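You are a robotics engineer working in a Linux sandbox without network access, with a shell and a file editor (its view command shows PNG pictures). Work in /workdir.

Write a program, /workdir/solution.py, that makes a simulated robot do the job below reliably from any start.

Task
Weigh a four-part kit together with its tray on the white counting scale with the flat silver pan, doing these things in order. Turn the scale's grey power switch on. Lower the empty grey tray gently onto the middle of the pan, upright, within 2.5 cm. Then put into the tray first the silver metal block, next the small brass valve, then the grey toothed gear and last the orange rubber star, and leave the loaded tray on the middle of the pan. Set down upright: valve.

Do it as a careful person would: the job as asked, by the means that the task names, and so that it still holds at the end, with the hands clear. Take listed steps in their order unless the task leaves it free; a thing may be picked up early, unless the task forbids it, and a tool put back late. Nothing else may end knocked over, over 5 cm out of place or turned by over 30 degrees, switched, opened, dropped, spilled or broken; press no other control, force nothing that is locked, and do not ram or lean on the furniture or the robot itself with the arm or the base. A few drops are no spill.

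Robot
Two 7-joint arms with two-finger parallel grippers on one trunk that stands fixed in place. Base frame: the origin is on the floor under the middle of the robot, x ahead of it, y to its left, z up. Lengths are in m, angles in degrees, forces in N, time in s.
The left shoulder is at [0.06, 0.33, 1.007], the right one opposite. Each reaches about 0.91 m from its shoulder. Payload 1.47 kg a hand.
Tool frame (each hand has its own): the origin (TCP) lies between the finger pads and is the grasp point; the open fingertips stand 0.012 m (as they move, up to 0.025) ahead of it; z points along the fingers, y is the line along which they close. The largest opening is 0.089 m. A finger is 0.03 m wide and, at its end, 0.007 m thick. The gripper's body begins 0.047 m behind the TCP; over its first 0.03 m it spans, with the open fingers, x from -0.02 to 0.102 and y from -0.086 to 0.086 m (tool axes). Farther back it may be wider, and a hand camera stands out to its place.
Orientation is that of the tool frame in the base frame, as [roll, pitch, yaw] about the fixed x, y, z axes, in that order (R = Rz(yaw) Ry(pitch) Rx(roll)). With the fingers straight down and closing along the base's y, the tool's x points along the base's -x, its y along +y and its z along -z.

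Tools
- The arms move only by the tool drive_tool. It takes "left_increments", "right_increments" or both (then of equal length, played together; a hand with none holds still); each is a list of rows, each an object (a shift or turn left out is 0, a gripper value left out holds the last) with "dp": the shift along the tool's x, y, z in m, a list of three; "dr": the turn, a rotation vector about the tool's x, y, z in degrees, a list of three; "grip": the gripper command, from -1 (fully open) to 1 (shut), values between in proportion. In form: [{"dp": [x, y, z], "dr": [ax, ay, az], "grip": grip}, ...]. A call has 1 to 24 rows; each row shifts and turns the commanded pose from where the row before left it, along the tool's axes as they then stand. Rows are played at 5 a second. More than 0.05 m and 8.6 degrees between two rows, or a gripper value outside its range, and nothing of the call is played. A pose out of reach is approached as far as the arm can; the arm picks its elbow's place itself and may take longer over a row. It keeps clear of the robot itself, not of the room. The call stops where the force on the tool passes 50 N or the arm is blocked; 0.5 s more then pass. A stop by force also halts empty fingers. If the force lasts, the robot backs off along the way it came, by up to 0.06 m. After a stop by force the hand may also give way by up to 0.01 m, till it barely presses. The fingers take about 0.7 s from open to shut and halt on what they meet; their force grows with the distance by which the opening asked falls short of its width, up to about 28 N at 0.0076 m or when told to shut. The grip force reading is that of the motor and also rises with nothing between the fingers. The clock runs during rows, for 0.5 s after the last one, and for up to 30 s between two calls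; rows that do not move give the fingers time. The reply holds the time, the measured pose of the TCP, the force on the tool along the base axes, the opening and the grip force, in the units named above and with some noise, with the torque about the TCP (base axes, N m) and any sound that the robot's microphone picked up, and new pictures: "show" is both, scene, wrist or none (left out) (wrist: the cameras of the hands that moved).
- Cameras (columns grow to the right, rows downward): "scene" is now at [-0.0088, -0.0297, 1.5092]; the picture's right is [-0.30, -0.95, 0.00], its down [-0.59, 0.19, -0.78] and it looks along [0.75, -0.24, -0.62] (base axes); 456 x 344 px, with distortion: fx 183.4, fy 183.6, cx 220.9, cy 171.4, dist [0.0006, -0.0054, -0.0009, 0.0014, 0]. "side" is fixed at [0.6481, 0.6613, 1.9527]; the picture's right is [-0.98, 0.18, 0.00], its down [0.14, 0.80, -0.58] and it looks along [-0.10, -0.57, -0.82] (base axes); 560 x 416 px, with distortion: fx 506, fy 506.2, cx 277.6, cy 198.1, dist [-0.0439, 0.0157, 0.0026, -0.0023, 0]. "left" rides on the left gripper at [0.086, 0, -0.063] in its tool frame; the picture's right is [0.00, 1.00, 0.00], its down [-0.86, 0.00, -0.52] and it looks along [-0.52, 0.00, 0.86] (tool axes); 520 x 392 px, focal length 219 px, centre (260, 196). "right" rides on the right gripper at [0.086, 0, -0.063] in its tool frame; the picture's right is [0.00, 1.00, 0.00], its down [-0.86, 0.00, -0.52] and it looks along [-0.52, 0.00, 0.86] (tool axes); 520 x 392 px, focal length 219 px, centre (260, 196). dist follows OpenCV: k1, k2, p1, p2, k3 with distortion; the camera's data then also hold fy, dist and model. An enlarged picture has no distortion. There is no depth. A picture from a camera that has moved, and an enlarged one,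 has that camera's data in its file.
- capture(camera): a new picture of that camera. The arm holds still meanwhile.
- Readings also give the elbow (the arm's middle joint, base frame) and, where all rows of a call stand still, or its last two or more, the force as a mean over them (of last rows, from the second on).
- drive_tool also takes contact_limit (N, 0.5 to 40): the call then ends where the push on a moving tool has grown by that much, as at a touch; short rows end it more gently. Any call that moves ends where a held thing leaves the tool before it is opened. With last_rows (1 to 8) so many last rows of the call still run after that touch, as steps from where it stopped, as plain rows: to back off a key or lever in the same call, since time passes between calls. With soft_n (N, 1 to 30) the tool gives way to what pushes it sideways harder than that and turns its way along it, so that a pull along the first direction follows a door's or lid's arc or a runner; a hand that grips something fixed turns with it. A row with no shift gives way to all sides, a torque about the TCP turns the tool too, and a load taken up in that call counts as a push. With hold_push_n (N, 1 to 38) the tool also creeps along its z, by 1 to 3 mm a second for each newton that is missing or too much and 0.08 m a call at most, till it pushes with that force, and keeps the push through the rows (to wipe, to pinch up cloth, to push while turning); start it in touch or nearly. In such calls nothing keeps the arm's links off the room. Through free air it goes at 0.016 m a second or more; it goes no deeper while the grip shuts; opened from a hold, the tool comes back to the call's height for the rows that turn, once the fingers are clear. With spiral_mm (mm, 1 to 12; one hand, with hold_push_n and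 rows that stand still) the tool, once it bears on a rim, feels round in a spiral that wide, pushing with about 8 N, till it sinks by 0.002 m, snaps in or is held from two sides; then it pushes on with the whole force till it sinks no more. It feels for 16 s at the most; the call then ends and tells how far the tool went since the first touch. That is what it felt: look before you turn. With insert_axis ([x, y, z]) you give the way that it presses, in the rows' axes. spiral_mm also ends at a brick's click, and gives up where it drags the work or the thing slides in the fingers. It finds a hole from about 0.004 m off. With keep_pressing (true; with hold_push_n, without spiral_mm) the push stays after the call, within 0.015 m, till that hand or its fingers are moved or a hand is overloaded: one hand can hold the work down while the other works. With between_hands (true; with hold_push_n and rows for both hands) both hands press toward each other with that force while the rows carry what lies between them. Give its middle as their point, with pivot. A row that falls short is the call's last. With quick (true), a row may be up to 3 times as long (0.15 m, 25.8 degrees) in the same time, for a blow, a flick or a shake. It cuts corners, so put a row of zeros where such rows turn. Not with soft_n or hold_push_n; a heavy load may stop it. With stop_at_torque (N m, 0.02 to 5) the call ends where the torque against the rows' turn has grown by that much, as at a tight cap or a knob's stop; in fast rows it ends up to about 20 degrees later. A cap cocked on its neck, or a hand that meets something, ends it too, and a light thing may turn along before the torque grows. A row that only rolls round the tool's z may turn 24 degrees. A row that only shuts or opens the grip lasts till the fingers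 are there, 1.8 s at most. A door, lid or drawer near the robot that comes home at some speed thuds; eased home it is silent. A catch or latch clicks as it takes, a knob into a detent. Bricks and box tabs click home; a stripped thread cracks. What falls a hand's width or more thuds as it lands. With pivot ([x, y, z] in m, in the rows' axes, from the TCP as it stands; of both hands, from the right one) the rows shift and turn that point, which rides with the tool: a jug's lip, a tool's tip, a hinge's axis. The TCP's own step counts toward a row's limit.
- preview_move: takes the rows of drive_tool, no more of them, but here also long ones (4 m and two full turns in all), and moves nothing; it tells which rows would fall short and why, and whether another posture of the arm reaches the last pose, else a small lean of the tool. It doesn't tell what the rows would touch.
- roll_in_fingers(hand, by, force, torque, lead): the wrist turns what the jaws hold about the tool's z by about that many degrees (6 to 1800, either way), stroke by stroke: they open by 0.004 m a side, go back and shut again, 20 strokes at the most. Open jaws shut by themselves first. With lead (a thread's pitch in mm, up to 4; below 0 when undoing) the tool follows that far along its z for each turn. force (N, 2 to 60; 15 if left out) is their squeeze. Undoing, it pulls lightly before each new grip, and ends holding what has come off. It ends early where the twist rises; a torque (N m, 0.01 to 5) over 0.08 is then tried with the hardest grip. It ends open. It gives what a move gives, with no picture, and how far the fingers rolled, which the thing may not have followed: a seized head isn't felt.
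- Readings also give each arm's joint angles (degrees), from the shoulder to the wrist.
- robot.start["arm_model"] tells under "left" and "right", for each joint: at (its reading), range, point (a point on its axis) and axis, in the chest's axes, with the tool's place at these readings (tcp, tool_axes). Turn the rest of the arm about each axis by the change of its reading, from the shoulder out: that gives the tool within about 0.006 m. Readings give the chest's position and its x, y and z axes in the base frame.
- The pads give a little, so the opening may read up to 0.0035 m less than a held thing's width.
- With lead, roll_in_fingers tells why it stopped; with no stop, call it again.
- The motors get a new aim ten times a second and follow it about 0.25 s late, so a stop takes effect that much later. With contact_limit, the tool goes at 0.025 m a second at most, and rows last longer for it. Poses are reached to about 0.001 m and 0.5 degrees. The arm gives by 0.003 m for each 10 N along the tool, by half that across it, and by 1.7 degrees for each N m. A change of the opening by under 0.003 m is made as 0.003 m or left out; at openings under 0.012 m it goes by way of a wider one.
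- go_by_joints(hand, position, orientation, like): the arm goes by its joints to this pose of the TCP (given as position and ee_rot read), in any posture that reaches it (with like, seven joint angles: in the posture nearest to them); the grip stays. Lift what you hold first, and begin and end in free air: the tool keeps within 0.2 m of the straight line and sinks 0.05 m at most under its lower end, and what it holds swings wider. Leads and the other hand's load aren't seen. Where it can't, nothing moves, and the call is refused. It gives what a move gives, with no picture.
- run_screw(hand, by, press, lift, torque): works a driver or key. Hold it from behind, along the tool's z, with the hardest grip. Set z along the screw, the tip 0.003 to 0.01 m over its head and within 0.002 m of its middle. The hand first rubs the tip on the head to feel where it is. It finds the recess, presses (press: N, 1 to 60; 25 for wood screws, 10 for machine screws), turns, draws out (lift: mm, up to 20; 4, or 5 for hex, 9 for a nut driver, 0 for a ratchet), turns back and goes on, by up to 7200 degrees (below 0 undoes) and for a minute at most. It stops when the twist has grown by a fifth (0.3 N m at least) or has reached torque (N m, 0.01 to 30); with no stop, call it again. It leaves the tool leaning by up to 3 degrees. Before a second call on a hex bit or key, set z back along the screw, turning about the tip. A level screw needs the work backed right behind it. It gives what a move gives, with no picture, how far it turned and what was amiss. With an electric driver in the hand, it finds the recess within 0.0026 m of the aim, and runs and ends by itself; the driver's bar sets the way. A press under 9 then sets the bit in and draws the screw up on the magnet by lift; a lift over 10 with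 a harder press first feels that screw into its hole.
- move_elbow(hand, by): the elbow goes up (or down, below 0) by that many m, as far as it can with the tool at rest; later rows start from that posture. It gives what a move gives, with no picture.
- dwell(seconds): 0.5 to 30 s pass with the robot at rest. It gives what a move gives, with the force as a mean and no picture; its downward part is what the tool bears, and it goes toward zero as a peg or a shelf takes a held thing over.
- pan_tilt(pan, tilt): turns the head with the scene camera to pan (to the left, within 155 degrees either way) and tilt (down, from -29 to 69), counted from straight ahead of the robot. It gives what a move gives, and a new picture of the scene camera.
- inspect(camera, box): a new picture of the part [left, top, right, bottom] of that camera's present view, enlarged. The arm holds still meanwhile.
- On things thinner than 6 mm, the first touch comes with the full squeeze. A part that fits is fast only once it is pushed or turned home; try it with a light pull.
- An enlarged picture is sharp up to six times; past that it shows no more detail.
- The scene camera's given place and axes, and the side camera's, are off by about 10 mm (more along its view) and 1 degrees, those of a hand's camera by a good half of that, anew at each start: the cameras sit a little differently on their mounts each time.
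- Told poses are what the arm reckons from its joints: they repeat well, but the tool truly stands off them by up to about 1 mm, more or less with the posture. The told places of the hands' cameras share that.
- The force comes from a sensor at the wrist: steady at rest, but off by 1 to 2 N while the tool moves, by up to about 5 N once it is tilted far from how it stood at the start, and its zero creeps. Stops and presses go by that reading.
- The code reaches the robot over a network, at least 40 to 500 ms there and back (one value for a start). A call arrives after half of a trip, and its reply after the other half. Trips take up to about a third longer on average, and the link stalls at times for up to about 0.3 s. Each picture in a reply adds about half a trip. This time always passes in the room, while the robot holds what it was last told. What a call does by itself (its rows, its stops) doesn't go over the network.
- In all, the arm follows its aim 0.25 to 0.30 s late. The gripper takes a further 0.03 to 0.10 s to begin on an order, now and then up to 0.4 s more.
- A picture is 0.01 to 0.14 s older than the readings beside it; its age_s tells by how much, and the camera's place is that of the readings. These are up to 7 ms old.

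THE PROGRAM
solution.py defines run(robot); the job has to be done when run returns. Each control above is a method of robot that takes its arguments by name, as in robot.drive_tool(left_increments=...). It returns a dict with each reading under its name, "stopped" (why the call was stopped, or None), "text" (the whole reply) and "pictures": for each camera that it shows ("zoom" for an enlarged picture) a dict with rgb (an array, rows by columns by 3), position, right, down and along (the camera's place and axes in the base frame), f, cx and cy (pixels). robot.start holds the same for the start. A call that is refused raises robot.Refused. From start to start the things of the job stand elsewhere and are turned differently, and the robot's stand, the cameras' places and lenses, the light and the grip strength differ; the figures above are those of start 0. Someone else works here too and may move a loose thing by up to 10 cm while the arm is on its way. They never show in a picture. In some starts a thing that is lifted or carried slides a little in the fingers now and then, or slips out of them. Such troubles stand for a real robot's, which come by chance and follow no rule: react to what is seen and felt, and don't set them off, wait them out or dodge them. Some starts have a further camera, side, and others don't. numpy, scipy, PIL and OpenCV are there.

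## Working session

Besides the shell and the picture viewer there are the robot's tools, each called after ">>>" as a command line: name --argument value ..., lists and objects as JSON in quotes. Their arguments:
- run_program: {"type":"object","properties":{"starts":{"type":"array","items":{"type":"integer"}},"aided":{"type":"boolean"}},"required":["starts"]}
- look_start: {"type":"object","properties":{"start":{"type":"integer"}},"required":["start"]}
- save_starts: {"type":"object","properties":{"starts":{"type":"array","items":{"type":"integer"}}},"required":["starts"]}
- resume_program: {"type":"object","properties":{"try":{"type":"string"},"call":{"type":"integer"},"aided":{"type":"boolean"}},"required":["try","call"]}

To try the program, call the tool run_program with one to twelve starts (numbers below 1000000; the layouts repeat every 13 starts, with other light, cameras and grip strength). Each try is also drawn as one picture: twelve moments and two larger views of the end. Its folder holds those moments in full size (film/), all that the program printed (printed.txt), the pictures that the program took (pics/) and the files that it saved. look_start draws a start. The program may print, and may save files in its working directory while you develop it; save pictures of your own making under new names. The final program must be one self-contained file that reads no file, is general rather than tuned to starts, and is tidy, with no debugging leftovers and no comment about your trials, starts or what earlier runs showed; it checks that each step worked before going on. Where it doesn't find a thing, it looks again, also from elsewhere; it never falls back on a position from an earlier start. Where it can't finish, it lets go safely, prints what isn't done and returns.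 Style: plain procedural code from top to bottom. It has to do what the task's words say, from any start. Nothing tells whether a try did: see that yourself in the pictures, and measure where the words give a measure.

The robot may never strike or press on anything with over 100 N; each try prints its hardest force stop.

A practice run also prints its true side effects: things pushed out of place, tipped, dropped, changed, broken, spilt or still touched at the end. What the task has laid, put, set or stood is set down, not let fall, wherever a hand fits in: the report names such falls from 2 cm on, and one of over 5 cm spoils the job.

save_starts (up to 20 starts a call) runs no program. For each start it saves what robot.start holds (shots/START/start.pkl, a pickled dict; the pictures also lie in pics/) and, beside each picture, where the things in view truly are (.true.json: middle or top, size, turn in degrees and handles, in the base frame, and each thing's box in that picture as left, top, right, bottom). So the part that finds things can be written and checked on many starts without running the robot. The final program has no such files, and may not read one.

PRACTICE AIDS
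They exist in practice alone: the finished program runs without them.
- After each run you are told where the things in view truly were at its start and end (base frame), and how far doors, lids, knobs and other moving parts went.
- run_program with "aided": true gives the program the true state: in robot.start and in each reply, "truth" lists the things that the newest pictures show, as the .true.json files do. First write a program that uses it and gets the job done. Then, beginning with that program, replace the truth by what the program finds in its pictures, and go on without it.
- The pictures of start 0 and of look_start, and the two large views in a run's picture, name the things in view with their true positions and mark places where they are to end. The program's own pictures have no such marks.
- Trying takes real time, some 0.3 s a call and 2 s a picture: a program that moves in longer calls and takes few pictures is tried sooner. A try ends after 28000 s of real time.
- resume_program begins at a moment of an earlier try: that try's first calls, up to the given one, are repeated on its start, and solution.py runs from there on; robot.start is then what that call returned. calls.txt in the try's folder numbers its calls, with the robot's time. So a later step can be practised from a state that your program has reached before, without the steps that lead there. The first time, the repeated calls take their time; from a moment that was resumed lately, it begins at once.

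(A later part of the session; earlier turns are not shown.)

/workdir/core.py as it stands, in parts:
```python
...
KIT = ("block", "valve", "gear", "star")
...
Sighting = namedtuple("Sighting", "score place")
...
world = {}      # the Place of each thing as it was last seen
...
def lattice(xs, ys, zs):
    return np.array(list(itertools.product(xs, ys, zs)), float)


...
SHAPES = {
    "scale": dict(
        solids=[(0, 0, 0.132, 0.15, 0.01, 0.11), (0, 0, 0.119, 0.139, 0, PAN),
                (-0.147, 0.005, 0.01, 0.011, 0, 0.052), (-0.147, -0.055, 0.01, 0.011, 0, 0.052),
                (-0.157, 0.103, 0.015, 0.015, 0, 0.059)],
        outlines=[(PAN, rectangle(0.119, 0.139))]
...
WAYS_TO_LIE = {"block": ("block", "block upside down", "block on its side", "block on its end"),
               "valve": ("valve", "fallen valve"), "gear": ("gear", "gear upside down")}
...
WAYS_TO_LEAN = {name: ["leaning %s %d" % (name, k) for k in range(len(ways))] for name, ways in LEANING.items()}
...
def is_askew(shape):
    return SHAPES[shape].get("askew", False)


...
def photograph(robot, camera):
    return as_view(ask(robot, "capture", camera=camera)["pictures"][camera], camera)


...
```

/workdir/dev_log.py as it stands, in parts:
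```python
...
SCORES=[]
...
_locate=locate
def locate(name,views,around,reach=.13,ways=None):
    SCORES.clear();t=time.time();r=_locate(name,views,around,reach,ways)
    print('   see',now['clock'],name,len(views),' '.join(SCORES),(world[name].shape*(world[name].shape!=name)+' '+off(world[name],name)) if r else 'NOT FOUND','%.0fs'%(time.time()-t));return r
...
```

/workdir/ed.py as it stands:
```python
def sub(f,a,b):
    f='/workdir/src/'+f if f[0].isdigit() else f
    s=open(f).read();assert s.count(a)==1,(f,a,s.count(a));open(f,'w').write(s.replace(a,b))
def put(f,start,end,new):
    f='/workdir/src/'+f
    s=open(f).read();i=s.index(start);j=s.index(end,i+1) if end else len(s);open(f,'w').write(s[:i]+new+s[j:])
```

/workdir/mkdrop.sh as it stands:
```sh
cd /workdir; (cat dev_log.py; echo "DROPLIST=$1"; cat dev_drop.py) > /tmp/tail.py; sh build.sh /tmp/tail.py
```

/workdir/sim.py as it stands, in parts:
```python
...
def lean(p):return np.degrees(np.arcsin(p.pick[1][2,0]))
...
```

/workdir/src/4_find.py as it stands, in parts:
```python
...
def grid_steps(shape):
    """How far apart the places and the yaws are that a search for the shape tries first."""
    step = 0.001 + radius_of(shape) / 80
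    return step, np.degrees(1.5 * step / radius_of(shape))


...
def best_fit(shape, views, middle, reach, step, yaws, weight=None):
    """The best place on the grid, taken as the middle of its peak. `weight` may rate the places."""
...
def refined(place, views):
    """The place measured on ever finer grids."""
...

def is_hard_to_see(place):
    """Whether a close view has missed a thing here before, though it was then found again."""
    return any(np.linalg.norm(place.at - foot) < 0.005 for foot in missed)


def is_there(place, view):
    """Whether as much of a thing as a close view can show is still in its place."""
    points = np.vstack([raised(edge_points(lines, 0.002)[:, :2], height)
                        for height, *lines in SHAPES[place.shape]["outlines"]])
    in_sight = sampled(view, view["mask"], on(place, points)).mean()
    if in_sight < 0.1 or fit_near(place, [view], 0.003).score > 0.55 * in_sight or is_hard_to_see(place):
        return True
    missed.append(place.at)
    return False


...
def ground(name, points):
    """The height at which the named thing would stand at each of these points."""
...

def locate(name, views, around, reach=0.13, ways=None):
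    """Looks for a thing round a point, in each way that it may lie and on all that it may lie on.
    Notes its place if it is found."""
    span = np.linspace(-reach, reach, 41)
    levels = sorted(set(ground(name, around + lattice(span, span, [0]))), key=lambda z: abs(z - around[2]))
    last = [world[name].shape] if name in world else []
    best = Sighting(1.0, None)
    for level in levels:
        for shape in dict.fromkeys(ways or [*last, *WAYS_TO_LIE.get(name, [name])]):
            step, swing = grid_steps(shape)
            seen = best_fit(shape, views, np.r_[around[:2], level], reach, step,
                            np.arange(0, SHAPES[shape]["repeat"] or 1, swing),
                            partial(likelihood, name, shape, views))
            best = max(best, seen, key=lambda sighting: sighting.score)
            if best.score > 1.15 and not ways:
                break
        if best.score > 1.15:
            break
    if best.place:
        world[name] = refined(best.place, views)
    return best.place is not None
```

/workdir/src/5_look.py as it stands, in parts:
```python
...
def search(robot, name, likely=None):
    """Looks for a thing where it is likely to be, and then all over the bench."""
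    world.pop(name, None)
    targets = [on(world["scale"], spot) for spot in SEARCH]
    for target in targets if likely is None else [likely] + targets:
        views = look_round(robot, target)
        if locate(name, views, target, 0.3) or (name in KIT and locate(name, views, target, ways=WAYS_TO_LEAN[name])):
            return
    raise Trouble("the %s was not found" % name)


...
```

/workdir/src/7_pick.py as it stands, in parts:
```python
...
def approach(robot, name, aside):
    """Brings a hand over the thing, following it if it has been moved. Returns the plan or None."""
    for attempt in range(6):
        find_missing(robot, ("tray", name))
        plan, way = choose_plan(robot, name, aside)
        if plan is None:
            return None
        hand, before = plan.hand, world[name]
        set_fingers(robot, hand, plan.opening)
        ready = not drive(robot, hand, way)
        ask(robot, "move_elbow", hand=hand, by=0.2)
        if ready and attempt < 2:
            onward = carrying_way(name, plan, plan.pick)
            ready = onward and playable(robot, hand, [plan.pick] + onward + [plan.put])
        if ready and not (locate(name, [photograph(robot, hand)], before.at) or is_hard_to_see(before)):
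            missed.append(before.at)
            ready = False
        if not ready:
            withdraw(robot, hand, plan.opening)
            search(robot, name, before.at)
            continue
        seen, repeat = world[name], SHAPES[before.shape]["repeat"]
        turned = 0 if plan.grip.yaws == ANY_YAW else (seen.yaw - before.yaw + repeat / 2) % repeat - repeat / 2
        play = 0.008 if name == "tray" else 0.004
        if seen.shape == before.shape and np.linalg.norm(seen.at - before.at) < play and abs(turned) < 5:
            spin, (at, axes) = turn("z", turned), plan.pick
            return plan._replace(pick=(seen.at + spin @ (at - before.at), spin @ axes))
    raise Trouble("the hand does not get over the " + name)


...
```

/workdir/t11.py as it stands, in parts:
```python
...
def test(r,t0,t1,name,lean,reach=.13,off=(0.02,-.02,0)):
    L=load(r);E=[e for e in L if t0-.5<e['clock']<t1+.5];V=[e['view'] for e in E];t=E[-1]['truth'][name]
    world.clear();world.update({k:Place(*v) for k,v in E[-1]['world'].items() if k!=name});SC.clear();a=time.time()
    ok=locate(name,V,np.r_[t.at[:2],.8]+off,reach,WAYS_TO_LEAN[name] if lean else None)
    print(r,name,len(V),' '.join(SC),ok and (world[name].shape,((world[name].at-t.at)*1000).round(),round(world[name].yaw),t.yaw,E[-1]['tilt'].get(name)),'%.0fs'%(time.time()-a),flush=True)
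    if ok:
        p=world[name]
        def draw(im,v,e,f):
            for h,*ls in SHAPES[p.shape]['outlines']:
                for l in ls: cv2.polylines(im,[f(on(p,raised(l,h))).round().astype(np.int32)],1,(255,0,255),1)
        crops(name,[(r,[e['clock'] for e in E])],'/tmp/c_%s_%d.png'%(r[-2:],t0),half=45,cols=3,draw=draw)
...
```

```bash
cd /workdir; python - <<'E'
from ed import *
put('4_find.py','def locate(',None,'''def locate(name, views, around, reach=0.13, leaning=False):
    """Looks for a thing round a point, on all that it may lie on and in each way that it may lie
    flat, or else lean. Notes its place if it is found."""
    span = np.linspace(-reach, reach, 41)
    levels = sorted(set(ground(name, around + lattice(span, span, [0]))), key=lambda z: abs(z - around[2]))
    shapes = WAYS_TO_LEAN.get(name, []) if leaning else WAYS_TO_LIE.get(name, [name])
    best = Sighting(1.0, None)
    for level, shape in itertools.product(levels, shapes):
        step, swing = grid_steps(shape)
        yaws = np.arange(0, SHAPES[shape]["repeat"] or 1, swing)
        seen = best_fit(shape, views, np.r_[around[:2], level], reach, step, yaws,
                        partial(likelihood, name, shape, views))
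        best = max(best, seen, key=lambda sighting: sighting.score)
        if best.score > 1.15 and (shape == shapes[-1] or not leaning):
            break
    if best.place:
        world[name] = refined(best.place, views)
    return best.place is not None


''')
sub('5_look.py','''or (name in KIT and locate(name, views, target, ways=WAYS_TO_LEAN[name])):''','''or locate(name, views, target, leaning=True):''')
put('4_find.py','def is_hard_to_see(','def is_there(','''def is_hard_to_see(place):
    """Whether a single close view can't be trusted: the thing lies askew, or such a view has missed
    it here before, though it was then found again."""
    return is_askew(place.shape) or any(np.linalg.norm(place.at - foot) < 0.005 for foot in missed)


''')
sub('7_pick.py','''        if ready and not (locate(name, [photograph(robot, hand)], before.at) or is_hard_to_see(before)):
''','''        if ready and is_hard_to_see(before):
            return plan
        if ready and not locate(name, [photograph(robot, hand)], before.at):
''')
sub('dev_log.py','''def locate(name,views,around,reach=.13,ways=None):
    SCORES.clear();t=time.time();r=_locate(name,views,around,reach,ways)''','''def locate(name,views,around,reach=.13,leaning=False):
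    SCORES.clear();t=time.time();r=_locate(name,views,around,reach,leaning)''')
sub('t11.py','WAYS_TO_LEAN[name] if lean else None','lean')
E
sed -n 22,52p src/7_pick.py; sh mkdrop.sh "['valve','gear','valve','star','block']"
```

```text
def approach(robot, name, aside):
    """Brings a hand over the thing, following it if it has been moved. Returns the plan or None."""
    for attempt in range(6):
        find_missing(robot, ("tray", name))
        plan, way = choose_plan(robot, name, aside)
        if plan is None:
            return None
        hand, before = plan.hand, world[name]
        set_fingers(robot, hand, plan.opening)
        ready = not drive(robot, hand, way)
        ask(robot, "move_elbow", hand=hand, by=0.2)
        if ready and attempt < 2:
            onward = carrying_way(name, plan, plan.pick)
            ready = onward and playable(robot, hand, [plan.pick] + onward + [plan.put])
        if ready and is_hard_to_see(before):
            return plan
        if ready and not locate(name, [photograph(robot, hand)], before.at):
            missed.append(before.at)
            ready = False
        if not ready:
            withdraw(robot, hand, plan.opening)
            search(robot, name, before.at)
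            continue
        seen, repeat = world[name], SHAPES[before.shape]["repeat"]
        turned = 0 if plan.grip.yaws == ANY_YAW else (seen.yaw - before.yaw + repeat / 2) % repeat - repeat / 2
        play = 0.008 if name == "tray" else 0.004
        if seen.shape == before.shape and np.linalg.norm(seen.at - before.at) < play and abs(turned) < 5:
            spin, (at, axes) = turn("z", turned), plan.pick
            return plan._replace(pick=(seen.at + spin @ (at - before.at), spin @ axes))
    raise Trouble("the hand does not get over the " + name)

1395 solution.py
```

>>> run_program --starts '[39,41,43,45]' --aided true

```text
start 39: the program ran to its end; ended at 974 s after 458 calls; force stops 0; side effects: hard gear tipped; hard gear was dropped, not set down; hardened pump gear was let fall 5 cm into its place; picture: runs/025_start39/film.png
truly, at the start (base frame, m): counting scale power switch middle [0.526, 0.003, 0.843], turned to 0.0 degrees (shut 0.0, open 90.0); counting tray middle [0.533, -0.415, 0.82], turned -90.0 degrees; scale pan top [0.68, -0.1, 0.926], turned -90.0 degrees; valve block middle [0.722, 0.265, 0.822], turned 153.0 degrees; counting tray top [0.533, -0.415, 0.804], turned -90.0 degrees; poppet valve middle [0.749, 0.143, 0.82], turned -168.0 degrees; hardened pump gear middle [0.621, 0.274, 0.809], turned 180.0 degrees; coupling spider middle [0.517, 0.237, 0.807], turned 91.0 degrees; counting scale sample button middle [0.529, -0.155, 0.84], slid to -0.0 (shut 0.0, open 0.004); counting scale tare button middle [0.529, -0.095, 0.84], slid to -0.0 (shut 0.0, open 0.004); scale pan middle [0.68, -0.1, 0.921], slid to -0.0 (shut 0.0, open 0.005)
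truly, at the end (base frame, m): counting scale power switch middle [0.526, 0.004, 0.843], turned to 89.9 degrees (shut 0.0, open 90.0); counting tray middle [0.681, -0.1, 0.945], turned 0.0 degrees; scale pan top [0.68, -0.1, 0.925], turned -90.0 degrees; valve block middle [0.701, -0.14, 0.952], turned 135.0 degrees; counting tray top [0.681, -0.1, 0.929], turned 0.0 degrees; poppet valve middle [0.719, -0.057, 0.949], turned -138.0 degrees; hardened pump gear middle [0.639, -0.037, 0.959], turned 179.0 degrees; coupling spider middle [0.517, 0.237, 0.807], turned 91.0 degrees; length gauge probe middle [0.7, -0.82, 1.099], slid to 0.0 (shut 0.0, open 0.08)
truly, parts that move: counting scale power switch turns from 0 (shut) to 90 (open) degrees: 0 at the start, 0 to 90 on the way, 89.9 at the end; counting scale sample button slides from 0 (shut) to 4 (open) mm: -0 at the start, -0 to -0 on the way, -0 at the end; counting scale tare button slides from 0 (shut) to 4 (open) mm: -0 at the start, -0 to -0 on the way, -0 at the end; scale pan slides from 0 (shut) to 5 (open) mm: -0 at the start, -0 to 0.5 on the way, 0.5 at the end; air decay tester sealing pad slides from 0 (shut) to 80 (open) mm: 0 at the start, 0 to 0 on the way, 0 at the end; length gauge power switch turns from 0 (shut) to 90 (open) degrees: 0 at the start, 0 to 0 on the way, 0 at the end; length gauge probe slides from 0 (shut) to 80 (open) mm: 0 at the start, 0 to 0 on the way, 0 at the end; poppet stem slides from 0 (shut) to 8 (open) mm: -0 at the start, -0 to -0 on the way, -0 at the end

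start 41: the program ran to its end; ended at 2346 s after 900 calls; force stops 0; side effects: stock spider tipped; poppet was dropped, not set down; hard gear was dropped, not set down; plain block was dropped, not set down; picture: runs/025_start41/film.png
truly, at the start (base frame, m): counting scale power switch middle [0.426, -0.147, 0.843], turned to 0.0 degrees (shut 0.0, open 90.0); counting tray middle [0.486, -0.548, 0.82], turned -90.0 degrees; scale pan top [0.58, -0.25, 0.926], turned -90.0 degrees; valve block middle [0.374, -0.051, 0.822], turned 60.0 degrees; counting tray top [0.486, -0.548, 0.804], turned -90.0 degrees; poppet valve middle [0.436, 0.21, 0.82], turned 98.0 degrees; hardened pump gear middle [0.39, 0.329, 0.809], turned 89.0 degrees; coupling spider middle [0.631, -0.051, 0.807], turned -54.0 degrees; counting scale sample button middle [0.429, -0.305, 0.84], slid to -0.0 (shut 0.0, open 0.004); counting scale tare button middle [0.429, -0.245, 0.84], slid to -0.0 (shut 0.0, open 0.004); poppet stem middle [0.436, 0.21, 0.854], slid to -0.0 (shut 0.0, open 0.008); scale pan middle [0.58, -0.25, 0.921], slid to -0.0 (shut 0.0, open 0.005)
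truly, at the end (base frame, m): counting scale power switch middle [0.426, -0.146, 0.843], turned to 89.9 degrees (shut 0.0, open 90.0); counting tray middle [0.582, -0.251, 0.945], turned 0.0 degrees; scale pan top [0.58, -0.25, 0.925], turned -90.0 degrees; valve block middle [0.608, -0.291, 0.952], turned -180.0 degrees; counting tray top [0.582, -0.251, 0.929], turned 0.0 degrees; poppet valve middle [0.625, -0.207, 0.949], turned 6.0 degrees; hardened pump gear middle [0.554, -0.218, 0.938], turned -18.0 degrees; coupling spider middle [0.573, -0.162, 0.95], turned 0.0 degrees
truly, parts that move: counting scale power switch turns from 0 (shut) to 90 (open) degrees: 0 at the start, 0 to 89.9 on the way, 89.9 at the end; counting scale sample button slides from 0 (shut) to 4 (open) mm: -0 at the start, -0 to -0 on the way, -0 at the end; counting scale tare button slides from 0 (shut) to 4 (open) mm: -0 at the start, -0 to -0 on the way, -0 at the end; poppet stem slides from 0 (shut) to 8 (open) mm: -0 at the start, -0 to -0 on the way, -0 at the end; scale pan slides from 0 (shut) to 5 (open) mm: -0 at the start, -0 to 0.5 on the way, 0.5 at the end; air decay tester sealing pad slides from 0 (shut) to 80 (open) mm: 0 at the start, 0 to 0 on the way, 0 at the end; air decay tester test button slides from 0 (shut) to 4 (open) mm: -0 at the start, -0 to -0 on the way, -0 at the end; length gauge power switch turns from 0 (shut) to 90 (open) degrees: 0 at the start, 0 to 0 on the way, 0 at the end

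start 43: the program ran to its end; ended at 521 s after 247 calls; force stops 0; side effects: stock spider tipped; plain block tipped; stock spider was dropped, not set down; poppet was dropped, not set down; plain block was dropped, not set down; valve block was let fall 18 cm into its place; picture: runs/025_start43/film.png
truly, at the start (base frame, m): counting scale power switch middle [0.476, 0.053, 0.843], turned to 0.0 degrees (shut 0.0, open 90.0); counting tray middle [0.502, -0.303, 0.82], turned -90.0 degrees; scale pan top [0.63, -0.05, 0.926], turned -90.0 degrees; valve block middle [0.712, 0.172, 0.822], turned -100.0 degrees; counting tray top [0.502, -0.303, 0.804], turned -90.0 degrees; poppet valve middle [0.66, 0.285, 0.82], turned 120.0 degrees; hardened pump gear middle [0.481, 0.576, 0.809], turned -101.0 degrees; coupling spider middle [0.612, 0.165, 0.807], turned -47.0 degrees; counting scale sample button middle [0.479, -0.105, 0.84], slid to -0.0 (shut 0.0, open 0.004); counting scale tare button middle [0.479, -0.045, 0.84], slid to -0.0 (shut 0.0, open 0.004); scale pan middle [0.63, -0.05, 0.921], slid to -0.0 (shut 0.0, open 0.005)
truly, at the end (base frame, m): counting scale power switch middle [0.476, 0.054, 0.843], turned to 89.9 degrees (shut 0.0, open 90.0); counting tray middle [0.631, -0.05, 0.946], turned 0.0 degrees; scale pan top [0.63, -0.05, 0.926], turned -90.0 degrees; valve block middle [0.772, 0.188, 0.825], turned 84.0 degrees; counting tray top [0.631, -0.05, 0.93], turned 0.0 degrees; poppet valve middle [0.55, 0.262, 0.82], turned 123.0 degrees; hardened pump gear middle [0.481, 0.576, 0.809], turned -101.0 degrees; coupling spider middle [0.585, 0.178, 0.807], turned -177.0 degrees; length gauge probe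 middle [0.65, -0.77, 1.099], slid to 0.0 (shut 0.0, open 0.08); air decay tester sealing pad middle [0.67, 0.61, 1.06], slid to 0.0 (shut 0.0, open 0.08)
truly, parts that move: counting scale power switch turns from 0 (shut) to 90 (open) degrees: 0 at the start, 0 to 89.9 on the way, 89.9 at the end; counting scale sample button slides from 0 (shut) to 4 (open) mm: -0 at the start, -0 to -0 on the way, -0 at the end; counting scale tare button slides from 0 (shut) to 4 (open) mm: -0 at the start, -0 to -0 on the way, -0 at the end; scale pan slides from 0 (shut) to 5 (open) mm: -0 at the start, -0 to 0.1 on the way, 0.1 at the end; air decay tester sealing pad slides from 0 (shut) to 80 (open) mm: 0 at the start, 0 to 0 on the way, 0 at the end; length gauge power switch turns from 0 (shut) to 90 (open) degrees: 0 at the start, 0 to 0 on the way, 0 at the end; length gauge probe slides from 0 (shut) to 80 (open) mm: 0 at the start, 0 to 0 on the way, 0 at the end; coils drawer slides from 0 (shut) to 359 (open) mm: 0 at the start, 0 to 0 on the way, 0 at the end

start 45: the program ran to its end; ended at 2239 s after 791 calls; force stops 0; side effects: poppet tipped; poppet on the floor; picture: runs/025_start45/film.png
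truly, at the start (base frame, m): counting scale power switch middle [0.444, -0.37, 0.843], turned to 0.0 degrees (shut 0.0, open 90.0); counting tray middle [0.325, -0.807, 0.82], turned -135.0 degrees; scale pan top [0.481, -0.552, 0.926], turned -135.0 degrees; valve block middle [0.779, -0.246, 0.822], turned -71.0 degrees; counting tray top [0.325, -0.807, 0.804], turned -135.0 degrees; poppet valve middle [0.553, -0.266, 0.82], turned -14.0 degrees; hardened pump gear middle [0.619, -0.108, 0.809], turned 138.0 degrees; coupling spider middle [0.672, -0.409, 0.807], turned -101.0 degrees; scale pan middle [0.481, -0.552, 0.921], slid to -0.0 (shut 0.0, open 0.005); counting scale sample button middle [0.335, -0.483, 0.84], slid to -0.0 (shut 0.0, open 0.004); counting scale tare button middle [0.377, -0.441, 0.84], slid to -0.0 (shut 0.0, open 0.004); poppet stem middle [0.553, -0.266, 0.854], slid to -0.0 (shut 0.0, open 0.008)
truly, at the end (base frame, m): counting scale power switch middle [0.445, -0.369, 0.843], turned to 90.0 degrees (shut 0.0, open 90.0); counting tray middle [0.48, -0.55, 0.946], turned -45.0 degrees; scale pan top [0.481, -0.552, 0.926], turned -135.0 degrees; valve block middle [0.484, -0.598, 0.952], turned -135.0 degrees; counting tray top [0.48, -0.55, 0.93], turned -45.0 degrees; poppet valve middle [0.443, -0.343, 0.016], turned 81.0 degrees; hardened pump gear middle [0.619, -0.108, 0.809], turned 138.0 degrees; coupling spider middle [0.672, -0.409, 0.807], turned -101.0 degrees
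truly, parts that move: counting scale power switch turns from 0 (shut) to 90 (open) degrees: 0 at the start, 0 to 90 on the way, 90 at the end; scale pan slides from 0 (shut) to 5 (open) mm: -0 at the start, -0 to 0.3 on the way, 0.3 at the end; counting scale sample button slides from 0 (shut) to 4 (open) mm: -0 at the start, -0 to -0 on the way, -0 at the end; counting scale tare button slides from 0 (shut) to 4 (open) mm: -0 at the start, -0 to -0 on the way, -0 at the end; poppet stem slides from 0 (shut) to 8 (open) mm: -0 at the start, -0 to -0 on the way, -0 at the end; length gauge power switch turns from 0 (shut) to 90 (open) degrees: 0 at the start, 0 to 0 on the way, 0 at the end; coils drawer slides from 0 (shut) to 359 (open) mm: 0 at the start, 0 to 0 on the way, 0 at the end; air decay tester sealing pad slides from 0 (shut) to 80 (open) mm: 0 at the start, 0 to 0 on the way, 0 at the end
```

```bash
cd /workdir; ls; ls runs | tail -12; wc -l src/*; cat build.sh; cat sm.sh
```

```text
build.sh
cal.py
cal0.pkl
core.py
crop.py
dev_drop.py
dev_log.py
dev_sc.py
dev_truth.py
ed.py
ex1.py
ex2.py
ex3.py
ex4.py
ex5.py
ex6.py
fk.py
js.py
js2.py
lay.py
lib0.py
mkdrop.sh
mont.py
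old_5_task.py
ov.py
pics
runs
sc.py
sc2.py
shots
show.py
sim.py
simdraw.py
sm.sh
solution.py
src
src_019
start0
t1.py
t10.py
t11.py
t2.py
t3.py
t4.py
t5.py
t6.py
t7.py
t8.py
t9.py
truth.py
v
vt.py
wire.py
x0.pkl
020_start26
020_start31
020_start33
020_start37
021_start31
022_start31
023_start31
024_start37
025_start39
025_start41
025_start43
025_start45
  260 src/1_shapes.py
  249 src/2_motion.py
  132 src/3_vision.py
  192 src/4_find.py
   84 src/5_look.py
  134 src/6_plan.py
  120 src/7_pick.py
  128 src/8_job.py
 1299 total
cd /workdir; cat src/[1-9]*.py $1 > solution.py; python3 -c "import solution" && wc -l solution.py
cat src/[1-9]*.py > core.py
for d in runs/$1_*; do echo "== $d"; grep -E "ARM|NOT|Stop|Done|slip|back|longer|no plan|passed|blocked|TILT|DROP|fallen|block [uo]" $d/dev.txt | uniq -c | cut -c5-130; echo "   shorts $(grep -c short $d/dev.txt)"; done
```

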